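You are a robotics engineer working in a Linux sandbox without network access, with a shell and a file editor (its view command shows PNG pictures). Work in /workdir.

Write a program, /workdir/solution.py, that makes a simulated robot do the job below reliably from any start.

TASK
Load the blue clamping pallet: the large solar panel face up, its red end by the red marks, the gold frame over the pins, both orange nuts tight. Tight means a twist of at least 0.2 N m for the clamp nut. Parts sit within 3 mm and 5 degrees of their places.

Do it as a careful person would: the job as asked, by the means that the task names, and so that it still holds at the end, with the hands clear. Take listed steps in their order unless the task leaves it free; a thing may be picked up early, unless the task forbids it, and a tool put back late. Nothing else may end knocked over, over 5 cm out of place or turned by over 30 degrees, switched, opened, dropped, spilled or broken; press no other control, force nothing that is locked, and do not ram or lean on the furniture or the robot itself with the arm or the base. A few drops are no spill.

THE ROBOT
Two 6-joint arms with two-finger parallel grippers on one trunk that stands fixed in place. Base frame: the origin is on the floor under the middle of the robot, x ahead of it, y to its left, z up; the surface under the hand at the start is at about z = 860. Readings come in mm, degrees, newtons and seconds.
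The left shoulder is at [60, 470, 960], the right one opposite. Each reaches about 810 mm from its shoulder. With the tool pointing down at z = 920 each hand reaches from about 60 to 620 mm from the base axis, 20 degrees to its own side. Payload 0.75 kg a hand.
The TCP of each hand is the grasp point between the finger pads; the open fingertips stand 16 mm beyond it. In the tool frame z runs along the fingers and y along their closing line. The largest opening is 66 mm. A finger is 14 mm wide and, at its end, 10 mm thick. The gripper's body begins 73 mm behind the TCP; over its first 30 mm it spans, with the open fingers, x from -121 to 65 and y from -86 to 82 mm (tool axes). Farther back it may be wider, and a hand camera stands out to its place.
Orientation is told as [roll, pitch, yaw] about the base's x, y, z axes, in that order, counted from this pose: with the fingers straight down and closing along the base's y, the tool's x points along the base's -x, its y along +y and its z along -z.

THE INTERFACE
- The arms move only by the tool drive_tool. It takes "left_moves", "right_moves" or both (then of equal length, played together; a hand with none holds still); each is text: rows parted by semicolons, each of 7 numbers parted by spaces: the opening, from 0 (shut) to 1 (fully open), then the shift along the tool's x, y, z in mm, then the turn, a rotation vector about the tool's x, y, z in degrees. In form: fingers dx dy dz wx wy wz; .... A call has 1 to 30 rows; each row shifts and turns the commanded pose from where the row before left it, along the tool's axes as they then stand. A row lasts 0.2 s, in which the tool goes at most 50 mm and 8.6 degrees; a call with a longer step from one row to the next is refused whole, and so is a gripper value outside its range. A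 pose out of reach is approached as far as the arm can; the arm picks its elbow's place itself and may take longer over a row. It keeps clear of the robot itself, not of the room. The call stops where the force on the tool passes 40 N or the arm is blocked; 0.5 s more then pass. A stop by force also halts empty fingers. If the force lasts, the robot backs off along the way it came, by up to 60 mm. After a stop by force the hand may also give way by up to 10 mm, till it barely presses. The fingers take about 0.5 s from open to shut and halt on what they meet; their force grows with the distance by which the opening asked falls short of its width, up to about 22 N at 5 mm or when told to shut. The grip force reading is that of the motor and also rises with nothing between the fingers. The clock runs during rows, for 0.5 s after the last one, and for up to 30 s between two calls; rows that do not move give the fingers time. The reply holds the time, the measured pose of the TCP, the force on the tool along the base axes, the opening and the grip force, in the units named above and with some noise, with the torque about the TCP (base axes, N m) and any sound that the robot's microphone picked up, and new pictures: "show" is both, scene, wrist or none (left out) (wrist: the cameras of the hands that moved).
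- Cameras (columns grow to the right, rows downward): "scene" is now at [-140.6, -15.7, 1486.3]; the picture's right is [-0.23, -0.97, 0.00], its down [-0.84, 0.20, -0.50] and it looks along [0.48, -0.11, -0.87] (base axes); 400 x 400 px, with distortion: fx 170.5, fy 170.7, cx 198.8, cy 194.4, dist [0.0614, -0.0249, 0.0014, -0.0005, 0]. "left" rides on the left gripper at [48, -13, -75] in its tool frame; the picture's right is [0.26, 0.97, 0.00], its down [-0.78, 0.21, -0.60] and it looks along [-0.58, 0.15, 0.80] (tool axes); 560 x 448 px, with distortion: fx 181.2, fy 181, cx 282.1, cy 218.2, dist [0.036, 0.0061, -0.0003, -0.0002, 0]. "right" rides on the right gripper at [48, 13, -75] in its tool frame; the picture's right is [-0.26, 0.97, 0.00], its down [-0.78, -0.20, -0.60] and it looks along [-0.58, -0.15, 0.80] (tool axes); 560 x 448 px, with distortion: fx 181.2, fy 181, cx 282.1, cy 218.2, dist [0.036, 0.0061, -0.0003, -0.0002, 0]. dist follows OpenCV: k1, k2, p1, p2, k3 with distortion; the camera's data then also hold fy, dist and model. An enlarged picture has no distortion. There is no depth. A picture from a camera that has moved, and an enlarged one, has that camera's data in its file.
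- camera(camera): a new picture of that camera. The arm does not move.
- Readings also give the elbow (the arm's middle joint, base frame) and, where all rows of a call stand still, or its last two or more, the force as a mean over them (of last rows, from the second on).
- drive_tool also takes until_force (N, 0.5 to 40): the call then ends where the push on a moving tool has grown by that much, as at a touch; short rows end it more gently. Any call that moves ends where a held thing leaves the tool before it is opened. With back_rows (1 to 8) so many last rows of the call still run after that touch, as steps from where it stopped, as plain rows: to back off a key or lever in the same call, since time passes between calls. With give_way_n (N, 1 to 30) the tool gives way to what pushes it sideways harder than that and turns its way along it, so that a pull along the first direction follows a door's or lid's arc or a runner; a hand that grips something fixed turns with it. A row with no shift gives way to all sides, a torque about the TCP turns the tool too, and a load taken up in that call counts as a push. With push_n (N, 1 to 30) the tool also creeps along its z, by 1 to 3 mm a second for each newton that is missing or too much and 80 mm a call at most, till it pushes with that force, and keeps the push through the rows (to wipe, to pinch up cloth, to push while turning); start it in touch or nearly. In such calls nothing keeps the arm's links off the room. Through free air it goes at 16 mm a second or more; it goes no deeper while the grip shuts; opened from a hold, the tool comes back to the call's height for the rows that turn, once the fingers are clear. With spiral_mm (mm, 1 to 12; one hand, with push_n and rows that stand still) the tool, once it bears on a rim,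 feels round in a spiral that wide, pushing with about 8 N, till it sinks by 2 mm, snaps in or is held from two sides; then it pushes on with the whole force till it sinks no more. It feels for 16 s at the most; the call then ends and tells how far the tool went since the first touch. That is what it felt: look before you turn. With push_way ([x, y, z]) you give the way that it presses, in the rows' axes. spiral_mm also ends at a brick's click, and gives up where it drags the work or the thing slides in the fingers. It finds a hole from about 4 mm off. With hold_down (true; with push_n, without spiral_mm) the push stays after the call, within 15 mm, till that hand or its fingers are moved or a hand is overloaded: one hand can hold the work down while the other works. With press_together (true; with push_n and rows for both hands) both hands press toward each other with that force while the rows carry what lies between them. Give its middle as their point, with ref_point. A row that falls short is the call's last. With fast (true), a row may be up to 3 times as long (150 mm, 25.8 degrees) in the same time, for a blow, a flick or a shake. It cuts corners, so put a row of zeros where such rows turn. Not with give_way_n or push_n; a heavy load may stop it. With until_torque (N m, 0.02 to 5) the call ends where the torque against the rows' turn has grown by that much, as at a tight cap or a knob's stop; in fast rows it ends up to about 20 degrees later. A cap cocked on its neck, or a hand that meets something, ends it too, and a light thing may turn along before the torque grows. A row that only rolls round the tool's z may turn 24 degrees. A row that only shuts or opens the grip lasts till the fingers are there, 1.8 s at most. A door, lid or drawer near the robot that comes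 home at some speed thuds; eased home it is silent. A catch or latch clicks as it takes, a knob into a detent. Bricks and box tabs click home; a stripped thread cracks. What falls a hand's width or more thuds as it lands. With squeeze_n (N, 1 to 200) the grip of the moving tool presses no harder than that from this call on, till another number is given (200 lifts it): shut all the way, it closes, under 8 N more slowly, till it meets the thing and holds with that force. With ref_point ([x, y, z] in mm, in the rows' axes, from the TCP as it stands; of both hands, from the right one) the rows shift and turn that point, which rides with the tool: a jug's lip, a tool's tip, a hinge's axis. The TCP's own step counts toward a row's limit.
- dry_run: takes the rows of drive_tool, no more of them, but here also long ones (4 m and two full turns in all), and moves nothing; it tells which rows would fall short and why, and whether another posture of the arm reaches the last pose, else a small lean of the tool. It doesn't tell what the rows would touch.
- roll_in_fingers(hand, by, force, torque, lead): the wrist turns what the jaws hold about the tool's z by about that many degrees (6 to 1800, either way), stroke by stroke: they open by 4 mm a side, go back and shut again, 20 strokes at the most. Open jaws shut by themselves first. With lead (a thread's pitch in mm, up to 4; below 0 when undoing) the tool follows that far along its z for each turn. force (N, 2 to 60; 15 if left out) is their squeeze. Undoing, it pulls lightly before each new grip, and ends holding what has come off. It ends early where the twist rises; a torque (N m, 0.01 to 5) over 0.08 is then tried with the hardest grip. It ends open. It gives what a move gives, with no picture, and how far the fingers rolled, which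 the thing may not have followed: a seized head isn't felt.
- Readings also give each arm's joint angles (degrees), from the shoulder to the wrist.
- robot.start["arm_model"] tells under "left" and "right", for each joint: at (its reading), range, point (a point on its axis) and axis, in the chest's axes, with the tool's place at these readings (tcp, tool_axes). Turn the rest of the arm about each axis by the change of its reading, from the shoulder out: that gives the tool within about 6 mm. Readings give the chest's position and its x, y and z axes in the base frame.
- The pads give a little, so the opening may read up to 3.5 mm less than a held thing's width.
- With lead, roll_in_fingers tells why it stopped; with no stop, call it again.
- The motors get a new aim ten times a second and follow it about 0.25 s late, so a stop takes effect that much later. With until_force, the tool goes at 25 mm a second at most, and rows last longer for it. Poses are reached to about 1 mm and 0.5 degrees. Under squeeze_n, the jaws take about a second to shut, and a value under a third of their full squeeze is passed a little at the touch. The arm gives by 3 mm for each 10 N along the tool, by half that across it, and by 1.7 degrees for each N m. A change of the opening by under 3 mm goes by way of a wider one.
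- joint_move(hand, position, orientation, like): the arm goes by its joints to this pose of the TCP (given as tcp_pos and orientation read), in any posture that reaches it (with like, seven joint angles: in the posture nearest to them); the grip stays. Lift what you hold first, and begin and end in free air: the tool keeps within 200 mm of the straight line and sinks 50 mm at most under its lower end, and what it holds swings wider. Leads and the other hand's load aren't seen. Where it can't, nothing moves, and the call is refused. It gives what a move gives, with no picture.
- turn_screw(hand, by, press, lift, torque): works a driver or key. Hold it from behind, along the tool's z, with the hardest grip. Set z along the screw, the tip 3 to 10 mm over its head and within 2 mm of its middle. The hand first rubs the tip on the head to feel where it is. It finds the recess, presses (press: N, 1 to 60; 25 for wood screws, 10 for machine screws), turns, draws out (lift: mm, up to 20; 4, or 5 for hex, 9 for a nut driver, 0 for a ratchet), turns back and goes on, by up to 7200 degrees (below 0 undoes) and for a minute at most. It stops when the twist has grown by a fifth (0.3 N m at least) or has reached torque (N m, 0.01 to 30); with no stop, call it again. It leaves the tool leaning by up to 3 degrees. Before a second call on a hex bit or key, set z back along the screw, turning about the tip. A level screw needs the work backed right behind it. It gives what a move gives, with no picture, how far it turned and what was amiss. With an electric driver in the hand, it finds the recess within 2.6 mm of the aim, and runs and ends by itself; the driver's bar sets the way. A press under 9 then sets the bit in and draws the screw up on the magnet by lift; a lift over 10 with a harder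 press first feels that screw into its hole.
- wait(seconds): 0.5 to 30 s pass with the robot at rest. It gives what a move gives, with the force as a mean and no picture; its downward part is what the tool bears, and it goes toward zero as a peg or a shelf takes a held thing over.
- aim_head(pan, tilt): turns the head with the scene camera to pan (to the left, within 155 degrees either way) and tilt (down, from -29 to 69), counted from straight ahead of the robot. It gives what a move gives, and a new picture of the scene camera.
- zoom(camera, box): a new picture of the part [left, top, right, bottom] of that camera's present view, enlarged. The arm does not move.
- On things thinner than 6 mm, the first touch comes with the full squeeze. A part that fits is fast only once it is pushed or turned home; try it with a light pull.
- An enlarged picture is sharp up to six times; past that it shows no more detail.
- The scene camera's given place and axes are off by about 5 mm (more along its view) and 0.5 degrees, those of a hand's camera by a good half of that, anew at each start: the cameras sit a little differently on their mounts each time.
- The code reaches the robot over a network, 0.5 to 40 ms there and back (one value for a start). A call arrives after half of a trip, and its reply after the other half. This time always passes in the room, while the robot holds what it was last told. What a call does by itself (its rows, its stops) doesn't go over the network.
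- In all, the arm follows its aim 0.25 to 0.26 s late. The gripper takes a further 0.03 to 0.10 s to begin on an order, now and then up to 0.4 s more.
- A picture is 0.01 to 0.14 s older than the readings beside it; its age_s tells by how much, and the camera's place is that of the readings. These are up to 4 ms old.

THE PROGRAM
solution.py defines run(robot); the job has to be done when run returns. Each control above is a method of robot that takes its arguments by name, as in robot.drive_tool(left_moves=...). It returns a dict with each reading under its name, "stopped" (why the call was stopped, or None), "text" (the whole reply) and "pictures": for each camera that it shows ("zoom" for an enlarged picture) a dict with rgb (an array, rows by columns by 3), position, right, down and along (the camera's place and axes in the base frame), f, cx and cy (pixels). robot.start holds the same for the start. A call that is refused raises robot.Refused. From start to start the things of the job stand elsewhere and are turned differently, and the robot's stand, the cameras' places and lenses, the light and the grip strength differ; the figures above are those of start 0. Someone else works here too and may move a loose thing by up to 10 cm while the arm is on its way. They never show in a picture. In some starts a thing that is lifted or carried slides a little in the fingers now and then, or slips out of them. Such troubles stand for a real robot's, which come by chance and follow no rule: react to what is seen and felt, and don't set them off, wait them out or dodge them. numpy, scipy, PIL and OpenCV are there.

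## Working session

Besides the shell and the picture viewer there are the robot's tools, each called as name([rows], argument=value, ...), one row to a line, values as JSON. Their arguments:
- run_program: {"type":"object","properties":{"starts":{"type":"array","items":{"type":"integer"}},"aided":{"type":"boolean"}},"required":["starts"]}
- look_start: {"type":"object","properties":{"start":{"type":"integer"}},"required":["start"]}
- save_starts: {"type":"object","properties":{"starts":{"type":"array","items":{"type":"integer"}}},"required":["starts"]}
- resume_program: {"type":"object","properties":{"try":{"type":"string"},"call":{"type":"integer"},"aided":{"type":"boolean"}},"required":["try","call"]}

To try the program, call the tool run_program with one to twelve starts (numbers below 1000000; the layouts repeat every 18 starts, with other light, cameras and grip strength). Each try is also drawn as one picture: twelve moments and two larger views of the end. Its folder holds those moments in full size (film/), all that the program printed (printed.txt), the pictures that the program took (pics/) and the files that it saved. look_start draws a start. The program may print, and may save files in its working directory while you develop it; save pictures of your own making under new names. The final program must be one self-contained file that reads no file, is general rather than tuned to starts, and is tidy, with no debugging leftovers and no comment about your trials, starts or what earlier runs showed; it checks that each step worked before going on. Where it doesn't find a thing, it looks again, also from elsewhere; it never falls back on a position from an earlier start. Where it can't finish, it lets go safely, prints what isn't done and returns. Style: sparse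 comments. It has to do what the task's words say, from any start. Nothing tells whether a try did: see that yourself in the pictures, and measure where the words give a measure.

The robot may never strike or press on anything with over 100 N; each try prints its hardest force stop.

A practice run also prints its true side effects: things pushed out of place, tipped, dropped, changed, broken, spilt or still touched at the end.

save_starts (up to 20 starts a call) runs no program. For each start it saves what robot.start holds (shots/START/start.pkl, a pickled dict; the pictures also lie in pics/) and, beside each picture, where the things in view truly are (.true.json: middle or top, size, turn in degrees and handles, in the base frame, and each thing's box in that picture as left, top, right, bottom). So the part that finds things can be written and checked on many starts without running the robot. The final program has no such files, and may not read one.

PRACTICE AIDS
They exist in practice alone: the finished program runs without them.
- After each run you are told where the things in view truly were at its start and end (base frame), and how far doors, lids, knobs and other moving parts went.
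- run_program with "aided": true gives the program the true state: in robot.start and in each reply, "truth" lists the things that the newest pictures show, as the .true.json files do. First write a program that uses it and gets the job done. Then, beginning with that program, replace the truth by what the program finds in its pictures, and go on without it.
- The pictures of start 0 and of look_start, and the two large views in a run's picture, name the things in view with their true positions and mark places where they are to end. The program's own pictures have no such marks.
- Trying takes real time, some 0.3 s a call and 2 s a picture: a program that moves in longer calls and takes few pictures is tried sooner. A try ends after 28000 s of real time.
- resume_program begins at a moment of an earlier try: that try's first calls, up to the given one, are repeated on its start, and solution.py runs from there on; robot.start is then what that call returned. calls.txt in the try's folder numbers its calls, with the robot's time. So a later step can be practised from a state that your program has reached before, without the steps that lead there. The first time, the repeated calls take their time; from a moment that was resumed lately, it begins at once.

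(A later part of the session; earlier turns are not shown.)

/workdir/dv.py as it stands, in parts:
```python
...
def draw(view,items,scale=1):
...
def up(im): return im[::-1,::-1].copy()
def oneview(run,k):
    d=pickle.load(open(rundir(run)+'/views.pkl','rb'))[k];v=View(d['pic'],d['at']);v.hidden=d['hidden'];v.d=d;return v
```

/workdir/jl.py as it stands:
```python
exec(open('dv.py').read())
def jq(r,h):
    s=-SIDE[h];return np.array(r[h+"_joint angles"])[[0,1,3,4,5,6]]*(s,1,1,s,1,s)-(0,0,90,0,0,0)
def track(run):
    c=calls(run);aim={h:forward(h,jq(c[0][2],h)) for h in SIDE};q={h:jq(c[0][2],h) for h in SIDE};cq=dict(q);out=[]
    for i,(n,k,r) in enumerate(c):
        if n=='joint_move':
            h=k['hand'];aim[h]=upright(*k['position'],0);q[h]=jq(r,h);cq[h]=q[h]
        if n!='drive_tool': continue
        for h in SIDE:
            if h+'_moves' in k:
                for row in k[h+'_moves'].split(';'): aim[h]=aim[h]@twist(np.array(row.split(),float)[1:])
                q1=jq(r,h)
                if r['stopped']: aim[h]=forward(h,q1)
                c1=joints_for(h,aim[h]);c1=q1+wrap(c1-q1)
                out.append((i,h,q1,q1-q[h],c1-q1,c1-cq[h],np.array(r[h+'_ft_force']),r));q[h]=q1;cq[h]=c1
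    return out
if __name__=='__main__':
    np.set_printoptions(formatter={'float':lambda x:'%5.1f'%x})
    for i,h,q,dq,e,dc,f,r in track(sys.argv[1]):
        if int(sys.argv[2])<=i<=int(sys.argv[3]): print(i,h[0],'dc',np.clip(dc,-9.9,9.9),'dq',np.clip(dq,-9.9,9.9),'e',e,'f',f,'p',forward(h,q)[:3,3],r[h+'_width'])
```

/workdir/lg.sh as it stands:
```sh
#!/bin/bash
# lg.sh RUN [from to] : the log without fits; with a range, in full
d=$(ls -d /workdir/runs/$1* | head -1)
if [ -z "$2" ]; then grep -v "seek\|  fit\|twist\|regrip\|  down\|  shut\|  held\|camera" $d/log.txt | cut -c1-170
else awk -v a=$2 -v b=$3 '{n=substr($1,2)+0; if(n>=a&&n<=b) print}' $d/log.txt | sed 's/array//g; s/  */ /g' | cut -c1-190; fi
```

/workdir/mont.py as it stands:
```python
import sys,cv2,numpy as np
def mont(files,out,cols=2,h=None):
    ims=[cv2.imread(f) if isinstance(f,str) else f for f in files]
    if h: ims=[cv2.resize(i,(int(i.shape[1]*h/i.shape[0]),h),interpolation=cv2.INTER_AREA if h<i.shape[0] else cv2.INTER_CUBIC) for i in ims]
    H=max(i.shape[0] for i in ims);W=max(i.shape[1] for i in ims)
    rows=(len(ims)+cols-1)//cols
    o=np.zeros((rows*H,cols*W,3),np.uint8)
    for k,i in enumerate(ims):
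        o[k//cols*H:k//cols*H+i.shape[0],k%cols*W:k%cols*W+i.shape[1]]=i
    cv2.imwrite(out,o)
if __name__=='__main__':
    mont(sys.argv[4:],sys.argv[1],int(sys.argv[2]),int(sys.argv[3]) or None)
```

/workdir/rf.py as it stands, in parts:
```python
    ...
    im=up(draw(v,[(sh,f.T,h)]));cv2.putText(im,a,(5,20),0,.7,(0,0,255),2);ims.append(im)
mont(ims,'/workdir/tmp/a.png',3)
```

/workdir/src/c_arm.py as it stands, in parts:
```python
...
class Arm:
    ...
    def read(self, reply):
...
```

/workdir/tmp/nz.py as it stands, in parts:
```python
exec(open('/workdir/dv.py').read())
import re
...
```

run_program(starts=[58,62,55,69,54,56,57,59,60,61,64,65], aided=true)

```text
start 58: the program ran to its end; ended at 967 s after 864 calls; force stops 0; side effects: none; picture: runs/043_start58/film.png
truly, at the start (base frame, mm): clamping pallet middle [552.0, -3.0, 878.0], turned -124.0 degrees; large solar panel middle [457.0, -212.0, 871.0], turned -21.0 degrees; clamp frame middle [565.0, 171.0, 864.0], turned 179.0 degrees; clamp nut middle [489.0, 254.0, 867.0], turned 125.0 degrees; clamp nut middle [423.0, 270.0, 867.0], turned -144.0 degrees; ribbed parts board middle [504.0, -215.0, 867.0], turned -88.0 degrees; belt switch middle [725.0, 205.0, 924.0], turned to 50.0 degrees (shut 0.0, open 100.0); stopper switch middle [725.0, 150.0, 924.0], turned to 0.0 degrees (shut 0.0, open 90.0); clamp switch middle [725.0, 95.0, 924.0], turned to 0.0 degrees (shut 0.0, open 90.0); reset button middle [725.0, 40.0, 917.0], slid to -0.0 (shut 0.0, open 4.0)
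truly, at the end (base frame, mm): clamping pallet middle [557.0, -3.0, 878.0], turned -125.0 degrees; large solar panel middle [557.0, -3.0, 879.0], turned -124.0 degrees; clamp frame middle [557.0, -3.0, 885.0], turned -124.0 degrees; clamp nut middle [523.0, -53.0, 896.0], turned 62.0 degrees; clamp nut middle [592.0, 47.0, 896.0], turned -28.0 degrees; ribbed parts board middle [502.0, -218.0, 867.0], turned -88.0 degrees
truly, parts that move: belt switch turns from 0 (shut) to 100 (open) degrees: 50 at the start, 50 to 50 on the way, 50 at the end; stopper switch turns from 0 (shut) to 90 (open) degrees: 0 at the start, 0 to 0 on the way, 0 at the end; clamp switch turns from 0 (shut) to 90 (open) degrees: 0 at the start, 0 to 0 on the way, 0 at the end; reset button slides from 0 (shut) to 4 (open) mm: -0 at the start, -0 to -0 on the way, -0 at the end; emergency stop button slides from 0 (shut) to 8 (open) mm: 0 at the start, 0 to 0 on the way, 0 at the end; main switch turns from 0 (shut) to 90 (open) degrees: 90 at the start, 90 to 90 on the way, 90 at the end; supplies cupboard door turns from 0 (shut) to 110 (open) degrees: 0 at the start, 0 to 0 on the way, 0 at the end; test button slides from 0 (shut) to 4 (open) mm: -0 at the start, -0 to -0 on the way, -0 at the end
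5 troubles: #253 pallet is not where it was | #282 pallet is not where it was | #348 pallet is not where it was | #398 pallet is not where it was || The pallet is loaded and both nuts are tight.

start 62: the program ran to its end; ended at 916 s after 812 calls; force stops 0; side effects: none; picture: runs/043_start62/film.png
truly, at the start (base frame, mm): clamping pallet middle [471.0, -78.0, 878.0], turned -103.0 degrees; large solar panel middle [449.0, -280.0, 869.0], turned 99.0 degrees; clamp frame middle [508.0, 84.0, 864.0], turned -9.0 degrees; clamp nut middle [445.0, 210.0, 867.0], turned 85.0 degrees; ribbed parts board middle [513.0, -289.0, 867.0], turned -67.0 degrees; emergency stop button middle [675.0, -130.0, 939.0], slid to 0.0 (shut 0.0, open 8.0); main switch middle [675.0, -65.0, 923.0], turned to 90.0 degrees (shut 0.0, open 90.0); reset button middle [675.0, -10.0, 917.0], slid to -0.0 (shut 0.0, open 4.0)
truly, at the end (base frame, mm): clamping pallet middle [460.0, -84.0, 878.0], turned -101.0 degrees; large solar panel middle [460.0, -83.0, 879.0], turned -100.0 degrees; clamp frame middle [460.0, -83.0, 885.0], turned -101.0 degrees; clamp nut middle [448.0, -143.0, 896.0], turned -54.0 degrees; clamp nut middle [472.0, -24.0, 896.0], turned 121.0 degrees; ribbed parts board middle [508.0, -289.0, 867.0], turned -65.0 degrees; rubber stamp middle [655.0, -362.0, 890.0], turned -2.0 degrees; ink pad middle [653.0, -300.0, 865.0], turned -90.0 degrees
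truly, parts that move: emergency stop button slides from 0 (shut) to 8 (open) mm: 0 at the start, 0 to 0 on the way, 0 at the end; main switch turns from 0 (shut) to 90 (open) degrees: 90 at the start, 90 to 90 on the way, 90 at the end; reset button slides from 0 (shut) to 4 (open) mm: -0 at the start, -0 to -0 on the way, -0 at the end; clamp switch turns from 0 (shut) to 90 (open) degrees: 0 at the start, 0 to 0 on the way, 0 at the end; belt switch turns from 0 (shut) to 100 (open) degrees: 50 at the start, 50 to 50 on the way, 50 at the end; supplies cupboard door turns from 0 (shut) to 110 (open) degrees: 0 at the start, 0 to 0 on the way, 0 at the end; stopper switch turns from 0 (shut) to 90 (open) degrees: 0 at the start, 0 to 0 on the way, 0 at the end; test button slides from 0 (shut) to 4 (open) mm: -0 at the start, -0 to -0 on the way, -0 at the end
5 troubles: #50 right arm was stopped: stopped in row 27 (right hand): t | #282 pallet is not where it was | #321 pallet is not where it was | #349 pallet is not where it was || The pallet is loaded and both nuts are tight.

start 55: the program ran to its end; ended at 1032 s after 939 calls; force stops 0; side effects: none; picture: runs/043_start55/film.png
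truly, at the start (base frame, mm): clamping pallet middle [426.0, 39.0, 878.0], turned -78.0 degrees; large solar panel middle [403.0, -198.0, 872.0], turned 76.0 degrees; clamp frame middle [551.0, 50.0, 864.0], turned 79.0 degrees; clamp nut middle [447.0, 208.0, 867.0], turned -37.0 degrees; clamp nut middle [573.0, 273.0, 867.0], turned -64.0 degrees; ribbed parts board middle [453.0, -185.0, 867.0], turned -116.0 degrees; stopper switch middle [675.0, 200.0, 924.0], turned to 0.0 degrees (shut 0.0, open 90.0); belt switch middle [675.0, 255.0, 924.0], turned to 50.0 degrees (shut 0.0, open 100.0); clamp switch middle [675.0, 145.0, 924.0], turned to 0.0 degrees (shut 0.0, open 90.0); reset button middle [675.0, 90.0, 917.0], slid to -0.0 (shut 0.0, open 4.0); main switch middle [675.0, 35.0, 923.0], turned to 90.0 degrees (shut 0.0, open 90.0); emergency stop button middle [675.0, -30.0, 939.0], slid to 0.0 (shut 0.0, open 8.0); wiping sponge middle [650.0, -122.0, 871.0]; ink pad middle [653.0, -200.0, 865.0], turned -90.0 degrees
truly, at the end (base frame, mm): clamping pallet middle [421.0, 27.0, 878.0], turned -75.0 degrees; large solar panel middle [421.0, 27.0, 879.0], turned -76.0 degrees; clamp frame middle [420.0, 28.0, 885.0], turned -76.0 degrees; clamp nut middle [436.0, -32.0, 896.0], turned 3.0 degrees; clamp nut middle [405.0, 86.0, 896.0], turned -20.0 degrees; ribbed parts board middle [453.0, -185.0, 867.0], turned -116.0 degrees; rubber stamp middle [655.0, -262.0, 890.0], turned -2.0 degrees; belt switch middle [675.0, 255.0, 924.0], turned to 50.0 degrees (shut 0.0, open 100.0)
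truly, parts that move: stopper switch turns from 0 (shut) to 90 (open) degrees: 0 at the start, 0 to 0 on the way, 0 at the end; belt switch turns from 0 (shut) to 100 (open) degrees: 50 at the start, 50 to 50 on the way, 50 at the end; clamp switch turns from 0 (shut) to 90 (open) degrees: 0 at the start, 0 to 0 on the way, 0 at the end; reset button slides from 0 (shut) to 4 (open) mm: -0 at the start, -0 to -0 on the way, -0 at the end; main switch turns from 0 (shut) to 90 (open) degrees: 90 at the start, 90 to 90 on the way, 90 at the end; emergency stop button slides from 0 (shut) to 8 (open) mm: 0 at the start, 0 to 0 on the way, 0 at the end; test button slides from 0 (shut) to 4 (open) mm: -0 at the start, -0 to -0 on the way, -0 at the end; supplies cupboard door turns from 0 (shut) to 110 (open) degrees: 0 at the start, 0 to 0 on the way, 0 at the end
3 troubles: #633 pallet is not where it was | #658 pallet is not where it was | #685 pallet is not where it was || The pallet is loaded and both nuts are tight.

start 69: the program ran to its end; ended at 843 s after 784 calls; force stops 0; side effects: none; picture: runs/043_start69/film.png
truly, at the start (base frame, mm): clamping pallet middle [401.0, -69.0, 878.0], turned 64.0 degrees; large solar panel middle [340.0, -281.0, 866.0], turned 65.0 degrees; clamp frame middle [386.0, 103.0, 864.0], turned 14.0 degrees; clamp nut middle [265.0, 230.0, 867.0], turned 162.0 degrees; clamp nut middle [455.0, 251.0, 867.0], turned 51.0 degrees; ribbed parts board middle [393.0, -299.0, 867.0], turned -114.0 degrees; emergency stop button middle [575.0, -130.0, 939.0], slid to 0.0 (shut 0.0, open 8.0); main switch middle [575.0, -65.0, 923.0], turned to 90.0 degrees (shut 0.0, open 90.0); belt switch middle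 [575.0, 155.0, 924.0], turned to 50.0 degrees (shut 0.0, open 100.0); reset button middle [575.0, -10.0, 917.0], slid to -0.0 (shut 0.0, open 4.0); stopper switch middle [575.0, 100.0, 924.0], turned to 0.0 degrees (shut 0.0, open 90.0); clamp switch middle [575.0, 45.0, 924.0], turned to 0.0 degrees (shut 0.0, open 90.0); wiping sponge middle [550.0, -222.0, 871.0]; ink pad middle [553.0, -300.0, 865.0], turned -90.0 degrees; rubber stamp middle [555.0, -362.0, 890.0], turned -2.0 degrees
truly, at the end (base frame, mm): clamping pallet middle [396.0, -79.0, 878.0], turned 66.0 degrees; large solar panel middle [395.0, -79.0, 879.0], turned 66.0 degrees; clamp frame middle [395.0, -79.0, 885.0], turned 66.0 degrees; clamp nut middle [421.0, -24.0, 896.0], turned -99.0 degrees; clamp nut middle [371.0, -135.0, 896.0], turned 146.0 degrees; ribbed parts board middle [393.0, -298.0, 867.0], turned -114.0 degrees; rubber stamp middle [555.0, -362.0, 890.0], turned -2.0 degrees; ink pad middle [553.0, -300.0, 865.0], turned -90.0 degrees; wiping sponge middle [550.0, -222.0, 871.0]; belt switch middle [575.0, 155.0, 924.0], turned to 50.0 degrees (shut 0.0, open 100.0); emergency stop button middle [575.0, -130.0, 939.0], slid to 0.0 (shut 0.0, open 8.0)
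truly, parts that move: emergency stop button slides from 0 (shut) to 8 (open) mm: 0 at the start, 0 to 0 on the way, 0 at the end; main switch turns from 0 (shut) to 90 (open) degrees: 90 at the start, 90 to 90 on the way, 90 at the end; belt switch turns from 0 (shut) to 100 (open) degrees: 50 at the start, 50 to 50 on the way, 50 at the end; reset button slides from 0 (shut) to 4 (open) mm: -0 at the start, -0 to -0 on the way, -0 at the end; stopper switch turns from 0 (shut) to 90 (open) degrees: 0 at the start, 0 to 0 on the way, 0 at the end; clamp switch turns from 0 (shut) to 90 (open) degrees: 0 at the start, 0 to 0 on the way, 0 at the end; supplies cupboard door turns from 0 (shut) to 110 (open) degrees: 0 at the start, 0 to 0 on the way, 0 at the end; test button slides from 0 (shut) to 4 (open) mm: -0 at the start, -0 to -0 on the way, -0 at the end
0 troubles:  || The pallet is loaded and both nuts are tight.

start 54: the program ran to its end; ended at 767 s after 741 calls; force stops 0; side effects: none; picture: runs/043_start54/film.png
truly, at the start (base frame, mm): clamping pallet middle [358.0, -75.0, 878.0], turned 7.0 degrees; large solar panel middle [311.0, -206.0, 875.0], turned -82.0 degrees; clamp frame middle [420.0, 52.0, 864.0], turned -8.0 degrees; clamp nut middle [450.0, 145.0, 867.0], turned 6.0 degrees; clamp nut middle [434.0, 195.0, 867.0], turned -55.0 degrees; ribbed parts board middle [337.0, -259.0, 867.0], turned -92.0 degrees; emergency stop button middle [575.0, -130.0, 939.0], slid to 0.0 (shut 0.0, open 8.0); main switch middle [575.0, -65.0, 923.0], turned to 90.0 degrees (shut 0.0, open 90.0); stopper switch middle [575.0, 100.0, 924.0], turned to 0.0 degrees (shut 0.0, open 90.0); belt switch middle [575.0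, 155.0, 924.0], turned to 50.0 degrees (shut 0.0, open 100.0); reset button middle [575.0, -10.0, 917.0], slid to -0.0 (shut 0.0, open 4.0); clamp switch middle [575.0, 45.0, 924.0], turned to 0.0 degrees (shut 0.0, open 90.0); wiping sponge middle [550.0, -222.0, 871.0]; ink pad middle [553.0, -300.0, 865.0], turned -90.0 degrees; rubber stamp middle [555.0, -362.0, 890.0], turned -2.0 degrees
truly, at the end (base frame, mm): clamping pallet middle [359.0, -66.0, 878.0], turned 2.0 degrees; large solar panel middle [359.0, -65.0, 879.0], turned 2.0 degrees; clamp frame middle [359.0, -66.0, 885.0], turned 2.0 degrees; clamp nut middle [420.0, -63.0, 896.0], turned -81.0 degrees; clamp nut middle [298.0, -68.0, 896.0], turned -107.0 degrees; ribbed parts board middle [339.0, -259.0, 867.0], turned -93.0 degrees; rubber stamp middle [555.0, -362.0, 890.0], turned -2.0 degrees; ink pad middle [553.0, -300.0, 865.0], turned -90.0 degrees; wiping sponge middle [550.0, -222.0, 871.0]; belt switch middle [575.0, 155.0, 924.0], turned to 50.0 degrees (shut 0.0, open 100.0); emergency stop button middle [575.0, -130.0, 939.0], slid to 0.0 (shut 0.0, open 8.0); pass bin middle [680.0, -315.0, 877.0], turned -90.0 degrees
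truly, parts that move: emergency stop button slides from 0 (shut) to 8 (open) mm: 0 at the start, 0 to 0 on the way, 0 at the end; main switch turns from 0 (shut) to 90 (open) degrees: 90 at the start, 90 to 90 on the way, 90 at the end; stopper switch turns from 0 (shut) to 90 (open) degrees: 0 at the start, 0 to 0 on the way, 0 at the end; belt switch turns from 0 (shut) to 100 (open) degrees: 50 at the start, 50 to 50 on the way, 50 at the end; reset button slides from 0 (shut) to 4 (open) mm: -0 at the start, -0 to -0 on the way, -0 at the end; clamp switch turns from 0 (shut) to 90 (open) degrees: 0 at the start, 0 to 0 on the way, 0 at the end; supplies cupboard door turns from 0 (shut) to 110 (open) degrees: 0 at the start, 0 to 0 on the way, 0 at the end; test button slides from 0 (shut) to 4 (open) mm: -0 at the start, -0 to -0 on the way, -0 at the end
1 troubles: #353 nut is not where it was || The pallet is loaded and both nuts are tight.

start 56: the program ran to its end; ended at 774 s after 751 calls; force stops 0; side effects: none; picture: runs/043_start56/film.png
truly, at the start (base frame, mm): clamping pallet middle [501.0, 54.0, 878.0], turned 81.0 degrees; large solar panel middle [494.0, -188.0, 864.0], turned 20.0 degrees; clamp frame middle [350.0, 107.0, 864.0], turned 71.0 degrees; clamp nut middle [343.0, 241.0, 867.0], turned 117.0 degrees; clamp nut middle [410.0, 249.0, 867.0], turned -102.0 degrees; ribbed parts board middle [407.0, -216.0, 867.0], turned -83.0 degrees; stopper switch middle [625.0, 200.0, 924.0], turned to 0.0 degrees (shut 0.0, open 90.0); clamp switch middle [625.0, 145.0, 924.0], turned to 0.0 degrees (shut 0.0, open 90.0); belt switch middle [625.0, 255.0, 924.0], turned to 50.0 degrees (shut 0.0, open 100.0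); reset button middle [625.0, 90.0, 917.0], slid to -0.0 (shut 0.0, open 4.0); emergency stop button middle [625.0, -30.0, 939.0], slid to 0.0 (shut 0.0, open 8.0); wiping sponge middle [600.0, -122.0, 871.0]; main switch middle [625.0, 35.0, 923.0], turned to 90.0 degrees (shut 0.0, open 90.0); ink pad middle [603.0, -200.0, 865.0], turned -90.0 degrees; rubber stamp middle [605.0, -262.0, 890.0], turned -2.0 degrees
truly, at the end (base frame, mm): clamping pallet middle [501.0, 69.0, 878.0], turned 89.0 degrees; large solar panel middle [501.0, 69.0, 879.0], turned 89.0 degrees; clamp frame middle [501.0, 69.0, 885.0], turned 89.0 degrees; clamp nut middle [502.0, 130.0, 896.0], turned -146.0 degrees; clamp nut middle [500.0, 8.0, 896.0], turned -61.0 degrees; ribbed parts board middle [407.0, -216.0, 867.0], turned -83.0 degrees; rubber stamp middle [605.0, -262.0, 890.0], turned -2.0 degrees; belt switch middle [625.0, 255.0, 924.0], turned to 50.0 degrees (shut 0.0, open 100.0); stopper switch middle [625.0, 200.0, 924.0], turned to 0.0 degrees (shut 0.0, open 90.0); ink pad middle [603.0, -200.0, 865.0], turned -90.0 degrees
truly, parts that move: stopper switch turns from 0 (shut) to 90 (open) degrees: 0 at the start, 0 to 0 on the way, 0 at the end; clamp switch turns from 0 (shut) to 90 (open) degrees: 0 at the start, 0 to 0 on the way, 0 at the end; belt switch turns from 0 (shut) to 100 (open) degrees: 50 at the start, 50 to 50 on the way, 50 at the end; reset button slides from 0 (shut) to 4 (open) mm: -0 at the start, -0 to -0 on the way, -0 at the end; emergency stop button slides from 0 (shut) to 8 (open) mm: 0 at the start, 0 to 0 on the way, 0 at the end; main switch turns from 0 (shut) to 90 (open) degrees: 90 at the start, 90 to 90 on the way, 90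 at the end; supplies cupboard door turns from 0 (shut) to 110 (open) degrees: 0 at the start, 0 to 0 on the way, 0 at the end; test button slides from 0 (shut) to 4 (open) mm: -0 at the start, -0 to -0 on the way, -0 at the end
0 troubles:  || The pallet is loaded and both nuts are tight.

start 57: the program ran to its end; ended at 770 s after 734 calls; force stops 0; side effects: none; picture: runs/043_start57/film.png
truly, at the start (base frame, mm): clamping pallet middle [373.0, -69.0, 878.0], turned 17.0 degrees; large solar panel middle [308.0, -323.0, 875.0], turned 61.0 degrees; clamp frame middle [411.0, 69.0, 864.0], turned -11.0 degrees; clamp nut middle [395.0, 197.0, 867.0], turned 176.0 degrees; clamp nut middle [461.0, 155.0, 867.0], turned -3.0 degrees; ribbed parts board middle [331.0, -283.0, 867.0], turned -92.0 degrees; emergency stop button middle [575.0, -130.0, 939.0], slid to 0.0 (shut 0.0, open 8.0); wiping sponge middle [550.0, -222.0, 871.0]; main switch middle [575.0, -65.0, 923.0], turned to 90.0 degrees (shut 0.0, open 90.0); stopper switch middle [575.0, 100.0, 924.0], turned to 0.0 degrees (shut 0.0, open 90.0); reset button middle [575.0, -10.0, 917.0], slid to -0.0 (shut 0.0, open 4.0); clamp switch middle [575.0, 45.0, 924.0], turned to 0.0 degrees (shut 0.0, open 90.0); belt switch middle [575.0, 155.0, 924.0], turned to 50.0 degrees (shut 0.0, open 100.0); ink pad middle [553.0, -300.0, 865.0], turned -90.0 degrees; rubber stamp middle [555.0, -362.0, 890.0], turned -2.0 degrees; antistatic brush middle [692.0, -222.0, 869.0], turned 10.0 degrees
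truly, at the end (base frame, mm): clamping pallet middle [368.0, -62.0, 878.0], turned 25.0 degrees; large solar panel middle [367.0, -62.0, 879.0], turned 25.0 degrees; clamp frame middle [369.0, -62.0, 885.0], turned 24.0 degrees; clamp nut middle [313.0, -88.0, 896.0], turned 7.0 degrees; clamp nut middle [423.0, -37.0, 896.0], turned 50.0 degrees; ribbed parts board middle [330.0, -279.0, 867.0], turned -93.0 degrees; rubber stamp middle [555.0, -362.0, 890.0], turned -2.0 degrees; ink pad middle [553.0, -300.0, 865.0], turned -90.0 degrees; wiping sponge middle [550.0, -222.0, 871.0]; belt switch middle [575.0, 155.0, 924.0], turned to 50.0 degrees (shut 0.0, open 100.0); emergency stop button middle [575.0, -130.0, 939.0], slid to 0.0 (shut 0.0, open 8.0); pass bin middle [680.0, -315.0, 877.0], turned -90.0 degrees
truly, parts that move: emergency stop button slides from 0 (shut) to 8 (open) mm: 0 at the start, 0 to 0 on the way, 0 at the end; main switch turns from 0 (shut) to 90 (open) degrees: 90 at the start, 90 to 90 on the way, 90 at the end; stopper switch turns from 0 (shut) to 90 (open) degrees: 0 at the start, 0 to 0 on the way, 0 at the end; reset button slides from 0 (shut) to 4 (open) mm: -0 at the start, -0 to -0 on the way, -0 at the end; clamp switch turns from 0 (shut) to 90 (open) degrees: 0 at the start, 0 to 0 on the way, 0 at the end; belt switch turns from 0 (shut) to 100 (open) degrees: 50 at the start, 50 to 50 on the way, 50 at the end; supplies cupboard door turns from 0 (shut) to 110 (open) degrees: 0 at the start, 0 to 0 on the way, 0 at the end; test button slides from 0 (shut) to 4 (open) mm: -0 at the start, -0 to -0 on the way, -0 at the end
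0 troubles:  || The pallet is loaded and both nuts are tight.

start 59: the program ran to its end; ended at 633 s after 569 calls; force stops 0; side effects: none; picture: runs/043_start59/film.png
truly, at the start (base frame, mm): clamping pallet middle [332.0, 39.0, 878.0], turned -114.0 degrees; large solar panel middle [338.0, -197.0, 869.0], turned 114.0 degrees; clamp frame middle [425.0, 211.0, 864.0], turned 174.0 degrees; clamp nut middle [287.0, 230.0, 867.0], turned 169.0 degrees; clamp nut middle [333.0, 290.0, 867.0], turned 87.0 degrees; ribbed parts board middle [393.0, -202.0, 867.0], turned -78.0 degrees; emergency stop button middle [575.0, -30.0, 939.0], slid to 0.0 (shut 0.0, open 8.0); main switch middle [575.0, 35.0, 923.0], turned to 90.0 degrees (shut 0.0, open 90.0); wiping sponge middle [550.0, -122.0, 871.0]; reset button middle [575.0, 90.0, 917.0], slid to -0.0 (shut 0.0, open 4.0); belt switch middle [575.0, 255.0, 924.0], turned to 50.0 degrees (shut 0.0, open 100.0); stopper switch middle [575.0, 200.0, 924.0], turned to 0.0 degrees (shut 0.0, open 90.0); ink pad middle [553.0, -200.0, 865.0], turned -90.0 degrees; clamp switch middle [575.0, 145.0, 924.0], turned to 0.0 degrees (shut 0.0, open 90.0); rubber stamp middle [555.0, -262.0, 890.0], turned -2.0 degrees
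truly, at the end (base frame, mm): clamping pallet middle [328.0, 42.0, 878.0], turned -128.0 degrees; large solar panel middle [328.0, 41.0, 879.0], turned -128.0 degrees; clamp frame middle [328.0, 41.0, 885.0], turned -128.0 degrees; clamp nut middle [290.0, -6.0, 896.0], turned 99.0 degrees; clamp nut middle [365.0, 89.0, 896.0], turned 102.0 degrees; ribbed parts board middle [393.0, -202.0, 867.0], turned -78.0 degrees; belt switch middle [575.0, 255.0, 924.0], turned to 50.0 degrees (shut 0.0, open 100.0); rubber stamp middle [555.0, -262.0, 890.0], turned -2.0 degrees; stopper switch middle [575.0, 200.0, 924.0], turned to 0.0 degrees (shut 0.0, open 90.0); ink pad middle [553.0, -200.0, 865.0], turned -90.0 degrees; clamp switch middle [575.0, 145.0, 924.0], turned to 0.0 degrees (shut 0.0, open 90.0)
truly, parts that move: emergency stop button slides from 0 (shut) to 8 (open) mm: 0 at the start, 0 to 0 on the way, 0 at the end; main switch turns from 0 (shut) to 90 (open) degrees: 90 at the start, 90 to 90 on the way, 90 at the end; reset button slides from 0 (shut) to 4 (open) mm: -0 at the start, -0 to -0 on the way, -0 at the end; belt switch turns from 0 (shut) to 100 (open) degrees: 50 at the start, 50 to 50 on the way, 50 at the end; stopper switch turns from 0 (shut) to 90 (open) degrees: 0 at the start, 0 to 0 on the way, 0 at the end; clamp switch turns from 0 (shut) to 90 (open) degrees: 0 at the start, 0 to 0 on the way, 0 at the end; test button slides from 0 (shut) to 4 (open) mm: -0 at the start, -0 to -0 on the way, -0 at the end; supplies cupboard door turns from 0 (shut) to 110 (open) degrees: 0 at the start, 0 to 0 on the way, 0 at the end
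1 troubles: #30 panel is not where it was || The pallet is loaded and both nuts are tight.

start 60: the program ran to its end; ended at 763 s after 716 calls; force stops 0; side effects: none; picture: runs/043_start60/film.png
truly, at the start (base frame, mm): clamping pallet middle [336.0, 29.0, 878.0], turned 105.0 degrees; large solar panel middle [383.0, -160.0, 875.0], turned 35.0 degrees; clamp frame middle [446.0, 162.0, 864.0], turned 88.0 degrees; clamp nut middle [382.0, 231.0, 867.0], turned 74.0 degrees; clamp nut middle [288.0, 259.0, 867.0], turned 15.0 degrees; ribbed parts board middle [362.0, -202.0, 867.0], turned -101.0 degrees; emergency stop button middle [575.0, -80.0, 939.0], slid to 0.0 (shut 0.0, open 8.0); main switch middle [575.0, -15.0, 923.0], turned to 90.0 degrees (shut 0.0, open 90.0); reset button middle [575.0, 40.0, 917.0], slid to -0.0 (shut 0.0, open 4.0); belt switch middle [575.0, 205.0, 924.0], turned to 50.0 degrees (shut 0.0, open 100.0); stopper switch middle [575.0, 150.0, 924.0], turned to 0.0 degrees (shut 0.0, open 90.0); clamp switch middle [575.0, 95.0, 924.0], turned to 0.0 degrees (shut 0.0, open 90.0); wiping sponge middle [550.0, -172.0, 871.0]; ink pad middle [553.0, -250.0, 865.0], turned -90.0 degrees; rubber stamp middle [555.0, -312.0, 890.0], turned -2.0 degrees
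truly, at the end (base frame, mm): clamping pallet middle [334.0, 29.0, 878.0], turned 107.0 degrees; large solar panel middle [333.0, 28.0, 879.0], turned 107.0 degrees; clamp frame middle [333.0, 28.0, 885.0], turned 108.0 degrees; clamp nut middle [316.0, 87.0, 896.0], turned 74.0 degrees; clamp nut middle [352.0, -30.0, 896.0], turned 34.0 degrees; ribbed parts board middle [362.0, -202.0, 867.0], turned -101.0 degrees; rubber stamp middle [555.0, -312.0, 890.0], turned -2.0 degrees; ink pad middle [553.0, -250.0, 865.0], turned -90.0 degrees; belt switch middle [575.0, 205.0, 924.0], turned to 50.0 degrees (shut 0.0, open 100.0); stopper switch middle [575.0, 150.0, 924.0], turned to 0.0 degrees (shut 0.0, open 90.0); wiping sponge middle [550.0, -172.0, 871.0]
truly, parts that move: emergency stop button slides from 0 (shut) to 8 (open) mm: 0 at the start, 0 to 0 on the way, 0 at the end; main switch turns from 0 (shut) to 90 (open) degrees: 90 at the start, 90 to 90 on the way, 90 at the end; reset button slides from 0 (shut) to 4 (open) mm: -0 at the start, -0 to -0 on the way, -0 at the end; belt switch turns from 0 (shut) to 100 (open) degrees: 50 at the start, 50 to 50 on the way, 50 at the end; stopper switch turns from 0 (shut) to 90 (open) degrees: 0 at the start, 0 to 0 on the way, 0 at the end; clamp switch turns from 0 (shut) to 90 (open) degrees: 0 at the start, 0 to 0 on the way, 0 at the end; test button slides from 0 (shut) to 4 (open) mm: -0 at the start, -0 to -0 on the way, -0 at the end
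1 troubles: #582 right arm was stopped: stopped in row 1 (right hand): t || The pallet is loaded and both nuts are tight.

start 61: the program ran to its end; ended at 704 s after 663 calls; force stops 0; side effects: none; picture: runs/043_start61/film.png
truly, at the start (base frame, mm): clamping pallet middle [323.0, -24.0, 878.0], turned -77.0 degrees; large solar panel middle [471.0, -213.0, 861.0], turned -93.0 degrees; clamp frame middle [399.0, 165.0, 864.0], turned -12.0 degrees; clamp nut middle [346.0, 281.0, 867.0], turned 21.0 degrees; clamp nut middle [409.0, 273.0, 867.0], turned 26.0 degrees; ribbed parts board middle [360.0, -210.0, 867.0], turned -90.0 degrees; belt switch middle [575.0, 205.0, 924.0], turned to 50.0 degrees (shut 0.0, open 100.0); stopper switch middle [575.0, 150.0, 924.0], turned to 0.0 degrees (shut 0.0, open 90.0); clamp switch middle [575.0, 95.0, 924.0], turned to 0.0 degrees (shut 0.0, open 90.0); emergency stop button middle [575.0, -80.0, 939.0], slid to 0.0 (shut 0.0, open 8.0); main switch middle [575.0, -15.0, 923.0], turned to 90.0 degrees (shut 0.0, open 90.0); reset button middle [575.0, 40.0, 917.0], slid to -0.0 (shut 0.0, open 4.0); wiping sponge middle [550.0, -172.0, 871.0]; ink pad middle [553.0, -250.0, 865.0], turned -90.0 degrees; rubber stamp middle [555.0, -312.0, 890.0], turned -2.0 degrees
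truly, at the end (base frame, mm): clamping pallet middle [324.0, -18.0, 878.0], turned -80.0 degrees; large solar panel middle [324.0, -19.0, 879.0], turned -80.0 degrees; clamp frame middle [324.0, -19.0, 885.0], turned -80.0 degrees; clamp nut middle [334.0, -79.0, 896.0], turned 10.0 degrees; clamp nut middle [314.0, 42.0, 896.0], turned 118.0 degrees; ribbed parts board middle [360.0, -210.0, 867.0], turned -90.0 degrees; rubber stamp middle [555.0, -312.0, 890.0], turned -2.0 degrees; ink pad middle [553.0, -250.0, 865.0], turned -90.0 degrees; belt switch middle [575.0, 205.0, 924.0], turned to 50.0 degrees (shut 0.0, open 100.0); wiping sponge middle [550.0, -172.0, 871.0]; stopper switch middle [575.0, 150.0, 924.0], turned to 0.0 degrees (shut 0.0, open 90.0)
truly, parts that move: belt switch turns from 0 (shut) to 100 (open) degrees: 50 at the start, 50 to 50 on the way, 50 at the end; stopper switch turns from 0 (shut) to 90 (open) degrees: 0 at the start, 0 to 0 on the way, 0 at the end; clamp switch turns from 0 (shut) to 90 (open) degrees: 0 at the start, 0 to 0 on the way, 0 at the end; emergency stop button slides from 0 (shut) to 8 (open) mm: 0 at the start, 0 to 0 on the way, 0 at the end; main switch turns from 0 (shut) to 90 (open) degrees: 90 at the start, 90 to 90 on the way, 90 at the end; reset button slides from 0 (shut) to 4 (open) mm: -0 at the start, -0 to -0 on the way, -0 at the end; test button slides from 0 (shut) to 4 (open) mm: -0 at the start, -0 to -0 on the way, -0 at the end; supplies cupboard door turns from 0 (shut) to 110 (open) degrees: 0 at the start, 0 to 0 on the way, 0 at the end
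0 troubles:  || The pallet is loaded and both nuts are tight.

start 64: the program ran to its end; ended at 859 s after 812 calls; force stops 0; side effects: none; picture: runs/043_start64/film.png
truly, at the start (base frame, mm): clamping pallet middle [418.0, 18.0, 878.0], turned -40.0 degrees; large solar panel middle [527.0, -206.0, 861.0], turned 85.0 degrees; clamp frame middle [449.0, 203.0, 864.0], turned 1.0 degrees; clamp nut middle [400.0, 368.0, 867.0], turned -64.0 degrees; clamp nut middle [335.0, 314.0, 867.0], turned 50.0 degrees; ribbed parts board middle [410.0, -160.0, 867.0], turned -90.0 degrees; belt switch middle [625.0, 255.0, 924.0], turned to 50.0 degrees (shut 0.0, open 100.0); emergency stop button middle [625.0, -30.0, 939.0], slid to 0.0 (shut 0.0, open 8.0); clamp switch middle [625.0, 145.0, 924.0], turned to 0.0 degrees (shut 0.0, open 90.0); main switch middle [625.0, 35.0, 923.0], turned to 90.0 degrees (shut 0.0, open 90.0); wiping sponge middle [600.0, -122.0, 871.0]; reset button middle [625.0, 90.0, 917.0], slid to -0.0 (shut 0.0, open 4.0); ink pad middle [603.0, -200.0, 865.0], turned -90.0 degrees; rubber stamp middle [605.0, -262.0, 890.0], turned -2.0 degrees
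truly, at the end (base frame, mm): clamping pallet middle [432.0, 42.0, 878.0], turned -35.0 degrees; large solar panel middle [432.0, 43.0, 879.0], turned -35.0 degrees; clamp frame middle [432.0, 43.0, 885.0], turned -35.0 degrees; clamp nut middle [382.0, 78.0, 896.0], turned -101.0 degrees; clamp nut middle [482.0, 7.0, 896.0], turned -74.0 degrees; ribbed parts board middle [410.0, -160.0, 867.0], turned -90.0 degrees; belt switch middle [625.0, 255.0, 924.0], turned to 50.0 degrees (shut 0.0, open 100.0); rubber stamp middle [605.0, -262.0, 890.0], turned -2.0 degrees
truly, parts that move: belt switch turns from 0 (shut) to 100 (open) degrees: 50 at the start, 50 to 50 on the way, 50 at the end; emergency stop button slides from 0 (shut) to 8 (open) mm: 0 at the start, 0 to 0 on the way, 0 at the end; clamp switch turns from 0 (shut) to 90 (open) degrees: 0 at the start, 0 to 0 on the way, 0 at the end; main switch turns from 0 (shut) to 90 (open) degrees: 90 at the start, 90 to 90 on the way, 90 at the end; reset button slides from 0 (shut) to 4 (open) mm: -0 at the start, -0 to -0 on the way, -0 at the end; stopper switch turns from 0 (shut) to 90 (open) degrees: 0 at the start, 0 to 0 on the way, 0 at the end; supplies cupboard door turns from 0 (shut) to 110 (open) degrees: 0 at the start, 0 to 0 on the way, 0 at the end; test button slides from 0 (shut) to 4 (open) mm: -0 at the start, -0 to -0 on the way, -0 at the end
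1 troubles: #80 pallet is out of reach || The pallet is loaded and both nuts are tight.

start 65: the program ran to its end; ended at 734 s after 680 calls; force stops 0; side effects: none; picture: runs/043_start65/film.png
truly, at the start (base frame, mm): clamping pallet middle [377.0, 45.0, 878.0], turned -86.0 degrees; large solar panel middle [382.0, -181.0, 865.0], turned 126.0 degrees; clamp frame middle [397.0, 193.0, 864.0], turned -4.0 degrees; clamp nut middle [343.0, 325.0, 867.0], turned 64.0 degrees; clamp nut middle [396.0, 259.0, 867.0], turned -177.0 degrees; ribbed parts board middle [454.0, -143.0, 867.0], turned -88.0 degrees; belt switch middle [625.0, 255.0, 924.0], turned to 50.0 degrees (shut 0.0, open 100.0); emergency stop button middle [625.0, -30.0, 939.0], slid to 0.0 (shut 0.0, open 8.0); stopper switch middle [625.0, 200.0, 924.0], turned to 0.0 degrees (shut 0.0, open 90.0); main switch middle [625.0, 35.0, 923.0], turned to 90.0 degrees (shut 0.0, open 90.0); clamp switch middle [625.0, 145.0, 924.0], turned to 0.0 degrees (shut 0.0, open 90.0); wiping sponge middle [600.0, -122.0, 871.0]; reset button middle [625.0, 90.0, 917.0], slid to -0.0 (shut 0.0, open 4.0); ink pad middle [603.0, -200.0, 865.0], turned -90.0 degrees; rubber stamp middle [605.0, -262.0, 890.0], turned -2.0 degrees
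truly, at the end (base frame, mm): clamping pallet middle [377.0, 37.0, 878.0], turned -78.0 degrees; large solar panel middle [377.0, 37.0, 879.0], turned -78.0 degrees; clamp frame middle [377.0, 37.0, 885.0], turned -78.0 degrees; clamp nut middle [365.0, 96.0, 896.0], turned -110.0 degrees; clamp nut middle [389.0, -23.0, 896.0], turned 169.0 degrees; ribbed parts board middle [450.0, -145.0, 867.0], turned -87.0 degrees; rubber stamp middle [605.0, -262.0, 890.0], turned -2.0 degrees; belt switch middle [625.0, 255.0, 924.0], turned to 50.0 degrees (shut 0.0, open 100.0); stopper switch middle [625.0, 200.0, 924.0], turned to 0.0 degrees (shut 0.0, open 90.0); ink pad middle [603.0, -200.0, 865.0], turned -90.0 degrees
truly, parts that move: belt switch turns from 0 (shut) to 100 (open) degrees: 50 at the start, 50 to 50 on the way, 50 at the end; emergency stop button slides from 0 (shut) to 8 (open) mm: 0 at the start, 0 to 0 on the way, 0 at the end; stopper switch turns from 0 (shut) to 90 (open) degrees: 0 at the start, 0 to 0 on the way, 0 at the end; main switch turns from 0 (shut) to 90 (open) degrees: 90 at the start, 90 to 90 on the way, 90 at the end; clamp switch turns from 0 (shut) to 90 (open) degrees: 0 at the start, 0 to 0 on the way, 0 at the end; reset button slides from 0 (shut) to 4 (open) mm: -0 at the start, -0 to -0 on the way, -0 at the end; test button slides from 0 (shut) to 4 (open) mm: -0 at the start, -0 to -0 on the way, -0 at the end; supplies cupboard door turns from 0 (shut) to 110 (open) degrees: 0 at the start, 0 to 0 on the way, 0 at the end
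0 troubles:  || The pallet is loaded and both nuts are tight.
```

```bash
cd /workdir
cat tw.py | head -20; for d in runs/043*; do echo -n "${d:9} "; grep "TIGHT" $d/log.txt | awk '{printf "%s/%s ", $3, substr($4,1,1)}'; echo; done; grep -H TROUBLE runs/043*/log.txt | cut -c6-220
```

```text
# tw.py RUN [n]: raw twist readings by stroke: T(width){nut advance}
exec(open('jl.py').read().split("if __name__")[0])
import re
run=sys.argv[1];c=calls(run);L=open(glob.glob('runs/%s*/log.txt'%run)[0]).read()
tw={int(i):l for i,l in re.findall(r'#(\d+)    twist (.*)',L)}
T={i:(h,q,e,r) for i,h,q,dq,e,dc,f,r in track(run)}
def ny(r,h):
    p=[t for t in r.get('truth',[]) if t['name']=='clamping pallet'];n=[t for t in r.get('truth',[]) if t['name']=='clamp nut']
    if not p or not n: return np.nan
    t=min(n,key=lambda t:np.linalg.norm(np.subtract(t['centre'],r[h+'_tcp_pos'])));return t['yaw']-p[0]['yaw']
line=[];last=None;out=[];tot=0;y0=None
for i in sorted(tw):
    h,q,e,r=T[i]
    if last!=i-1:
        if line: out.append(' '.join(line))
        line=['#%d %s F%.0f'%(i,h[0],r[h+'_gripper_force'])]
    y=ny(r,h);d=0 if y0 is None else -wrap(y-y0);y0=y
    line.append('%d'%(100*r[h+'_wrist_torque'][2])+('[%.1f]'%r[h+'_width'] if last!=i-1 or abs(r[h+'_width']-w)>.15 else '')+('{%d}'%d if d==d else ''));w=r[h+'_width'] if '[' in line[-1] else w;last=i
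out.append(' '.join(line))
for l in out:
start54 0.03/F 0.33/T 0.14/F 0.34/T 
start55 0.25/T 0.39/T 0.07/F 0.37/T 
start56 0.03/F 0.22/T 0.34/T 0.23/F 0.23/T 0.35/T 
start57 0.03/F 0.33/T 0.4/F 0.37/T 
start58 0.03/F 0.39/T 0.04/F 0.3/F 0.31/T 0.38/T 
start59 0.35/T 0.15/F 0.39/T 
start60 0.04/F 0.28/T 0.32/T 0.21/T 0.26/T 0.07/F 0.35/T 
start61 0.03/F 0.26/F 0.32/T 0.28/F 0.3/T 0.4/T 
start62 0.04/F 0.39/T 0.14/F 0.4/T 
start64 0.08/F 0.31/T 0.32/T 0.1/F 0.29/T 0.23/T 0.26/T 0.37/T 
start65 0.03/F 0.35/T 0.11/F 0.34/T 
start69 0.04/F 0.17/F 0.27/T 0.51/T 0.18/T 0.3/F 0.4/T 
043_start54/log.txt:#353 TROUBLE the nut is not where it was
043_start55/log.txt:#633 TROUBLE the pallet is not where it was
043_start55/log.txt:#658 TROUBLE the pallet is not where it was
043_start55/log.txt:#685 TROUBLE the pallet is not where it was
043_start58/log.txt:#253 TROUBLE the pallet is not where it was
043_start58/log.txt:#282 TROUBLE the pallet is not where it was
043_start58/log.txt:#348 TROUBLE the pallet is not where it was
043_start58/log.txt:#398 TROUBLE the pallet is not where it was
043_start58/log.txt:#710 TROUBLE the nut is not held
043_start59/log.txt:#30 TROUBLE the panel is not where it was
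043_start60/log.txt:#582 TROUBLE the right arm was stopped: stopped in row 1 (right hand): the held thing left the tool; the commanded pose is now the measured one
043_start62/log.txt:#50 TROUBLE the right arm was stopped: stopped in row 27 (right hand): the held thing left the tool; the commanded pose is now the measured one
043_start62/log.txt:#282 TROUBLE the pallet is not where it was
043_start62/log.txt:#321 TROUBLE the pallet is not where it was
043_start62/log.txt:#349 TROUBLE the pallet is not where it was
043_start62/log.txt:#407 TROUBLE the pallet is not where it was
043_start64/log.txt:#80 TROUBLE the pallet is out of reach
```

```bash
cd /workdir && for s in 60 69 64; do python3 tw.py 043_start$s | cut -c1-420; echo; done; ./lg.sh 043_start60 560 600 | grep -v twist
```

```text
#477 l F21 8[23.8]{15} 9{18} 17{20} 20{5} 22{5} 24{6} 22{5} 27{5} 28{6} 30{5} 30{5} 32{5} 28{5}
#504 l F22 32[24.1]{2}
#553 r F22 19[23.6]{-38} 23{19} 22{6} 26{6} 22{6} 24{6} 26{6} 20{5} 26{5} 26{6} 22[24.1]{1}
#645 r F22 27[24.1]{11}
#675 r F22 4[23.7]{0} 20{0} 37{0} 28[24.2]{0}

#565 r F33 3[24.2]{20} 2{20} 4{20} 6{19} 10{19} 14{19} 21[23.3]{3}
#584 r F32 21[23.8]{5} 24{6} 28{6} 16{5} 30{6} 25{6} 33{5} 31{6} 31{3} 26[24.0]{1}
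#605 r F32 31[23.6]{-1} 41{4} 53{0}
#680 l F32 23[23.5]{53} 22[23.7]{5}
#693 l F33 24[23.9]{5} 24{6} 26{6} 28{6} 28{6} 27{6} 28{6} 28{6} 34{6} 23{6} 28{6} 32{5} 34{6} 35{6} 27{6} 32{5} 31{7} 32{5} 31{5} 16{7} 34{5} 35{6} 32{6} 34{6} 33{6}
#731 l F32 33[23.7]{4} 37{5} 36{6} 40{6} 40{6} 37{6} 45{6} 48{3}

#580 l F28 11[23.8]{18} 28{20} 31{6} 18{1} 14{0} 26[23.3]{0} 32{4} 36{4} 45{4} 33[23.9]{2}
#602 l F27 26[24.4]{0} 19[23.7]{0} 34{0} 48{0} 37[23.9]{1}
#688 r F27 10[23.9]{141} 9{20} 10{20} 9{20} 15{20} 12{20} 12{19}
#712 r F27 8[24.1]{21} 7{19} 19[23.8]{10} 28{19} 31{4} 39{0} 33[24.1]{0}
#734 r F27 27[24.2]{0}
#748 r F27 30[23.8]{0} 21{0} 15[24.1]{0}
#765 r F27 27[24.1]{-1} 33{1} 28{0} 41[23.6]{0} 60{0}

#563 TIGHT 0.21 True 0.05 [-4.11 5.26]
#570 seek nut [(0.85, ([291.8 , 30.62, 29.89, 0. ]))]
#570 fit nut 109 142 0.99 [293.11 30.15 28.7 70.79 -0.65 -0. ] [0.07 0.16 0.3 0.2 0.2 0.2 ]
#571 regrip [-0.08 -0.38 -1.11 -0.22 -0.04 0.33]
#582 stopped right stopped in row 1 (right hand): the held thing left the tool; the commanded pose is now the measured one [297.21 27.67 917. ] [2.7 5.4 2. ]
#582 TROUBLE the right arm was stopped: stopped in row 1 (right hand): the held thing left the tool; the commanded pose is now the measured one
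#583 stopped right stopped in row 1 (right hand): the held thing left the tool; the commanded pose is now the measured one [296.72 27.47 916.48] [2.5 5.6 1.7]
#594 seek pallet [(0.44, ([316., 80., 0., 60.])), (0.01, ([ 340., 124., 0., -120.])), (0.0, ([ 236., 568., 0., -150.]))]
#594 fit pallet 109 908 0.95 [318.23 80.99 0.23 61.91 -0.75 0.22] [0.43 0.48 0.8 0.24 0.31 0.2 ]
#594 seek board [(0.9, ([ 366., -202., 0., 80.])), (0.36, ([ 358., -252., 0., -100.])), (0.35, ([ 376., -152., 0., 80.]))]
#594 fit board 109 321 0.93 [ 365.69 -202.73 1.01 79.27 -2.13 0.12] [0.39 0.76 0.98 0.24 0.41 0.33]
#596 seek pallet [(0.71, ([307.23, 91.99, 0.23, 61.91]))]
#596 fit pallet 110 519 0.85 [307.97 92.53 -0.81 62.34 -0.36 -0.06] [0.21 0.08 0.26 0.25 0.18 0.08]
#597 fit pallet 111 542 0.88 [307.35 89.99 0.12 62.26 -0.38 -0.07] [0.13 0.05 0.17 0.18 0.12 0.06]
#597 USE right [ 0.08 -0.16 -0.34 3.6 -0.66 1.91] [0.32 0.41 0.73 0.14 0.36 0.48] [307.06 89.93 0.04 62.27 -0.34 -0.05]
#600 seek pallet [(0.46, ([320.06, 78.93, 0.04, 62.27]))]
#600 fit pallet 112 544 0.96 [322.44 78.49 -0.9 60.48 -0.2 1.05] [0.2 0.29 0.3 0.22 0.4 0.25]
```

```bash
cd /workdir && ./lg.sh 043_start55 625 634; ./lg.sh 043_start55 656 659;  ./lg.sh 043_start58 235 254; ./lg.sh 043_start58 280 283;  ./lg.sh 043_start62 278 283; ./lg.sh 043_start62 318 322
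```

```text
#625 seek pallet [(0.41, ([ 397.92, 103.61, 0.52, -166.1 ]))]
#625 fit pallet 112 353 0.75 [ 402.97 106.88 -0.2 -165.04 0.84 -1.5 ] [0.3 0.14 0.18 0.18 0.14 0.07]
#633 fit pallet 113 189 0.41 [ 404.21 105.55 -3.64 -165.11 1.39 -1.29] [0.39 0.1 0.19 0.13 0.12 0.07]
#633 TROUBLE the pallet is not where it was
#658 fit pallet 119 194 0.42 [ 403.69 105.97 -3.93 -165.07 1.51 -1.38] [0.38 0.1 0.19 0.13 0.12 0.07]
#658 TROUBLE the pallet is not where it was
#235 fit nut 49 96 0.97 [447.56 89.77 49.55 70.68 -1.43 0.05] [0.18 0.1 0.3 0.2 0.2 0.2 ]
#235 fit pallet 49 297 0.81 [ 467.62 148.8 -0.32 -109.26 -0.91 0.14] [0.14 0.09 0.18 0.21 0.13 0.07]
#235 off [-0.8 -1.32 14.03 -0.46 -0.26 -0.06] [ 0.3 -0.7 -1.1]
#240 fit nut 51 89 0.91 [446.34 90.65 40.27 70.6 -0.79 0.12] [0.15 0.1 0.26 0.2 0.2 0.2 ]
#240 fit pallet 51 287 0.79 [ 467.58 148.67 -0.08 -109.35 -0.9 0.14] [0.13 0.09 0.16 0.2 0.13 0.07]
#240 off [-0.25 0.19 4.54 0.11 0.02 -0.05] [-7.4 5.1 0.3]
#246 fit nut 53 79 0.81 [447.38 90.83 34.36 70.69 -0.93 0.25] [0.16 0.1 0.27 0.2 0.2 0.2 ]
#246 fit pallet 53 274 0.78 [ 467.82 148.98 -0.44 -109.25 -0.87 0.11] [0.13 0.09 0.16 0.2 0.12 0.07]
#246 off [-0.12 -0.4 -1. -0.1 0.12 -0.05] [ 5.9 -5.3 9.1]
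#253 fit pallet 54 80 0.43 [ 468.62 148.02 -0.21 -109.28 -0.69 0.27] [0.72 0.32 0.47 0.46 0.46 0.33]
#253 TROUBLE the pallet is not where it was
#282 fit pallet 60 68 0.37 [ 466.33 147.87 -0.63 -109.78 -0.84 -0.03] [0.74 0.31 0.49 0.5 0.47 0.32]
#282 TROUBLE the pallet is not where it was
#282 fit pallet 63 89 0.43 [397.25 341.8 1.5 -94.25 0.24 -0.37] [0.29 0.2 0.41 0.5 0.47 0.21]
#282 TROUBLE the pallet is not where it was
#321 fit pallet 69 79 0.4 [395.47 342.75 0.15 -94.11 -0.1 -0.25] [0.3 0.26 0.44 0.5 0.47 0.28]
#321 TROUBLE the pallet is not where it was
```

```bash
cd /workdir && cat > sh2.py <<'E'
# sh2.py run:idx ... : stored views with their fits
exec(open('/workdir/dv.py').read())
ims=[]
for a in sys.argv[1:]:
    run,k=a.split(':');v=oneview(run,int(k))
    im=up(draw(v,[(eval(n),T,h) for n,T,h in v.d['fits']]));cv2.putText(im,a,(5,20),0,.7,(0,0,255),2);ims.append(im)
mont(ims,'/workdir/tmp/a.png',min(3,len(ims)) if len(ims)!=4 else 2)
E
python3 sh2.py 043_start55:112 043_start55:113 043_start58:54 043_start58:60 043_start62:63 043_start62:69
```

```text
(no output)
```

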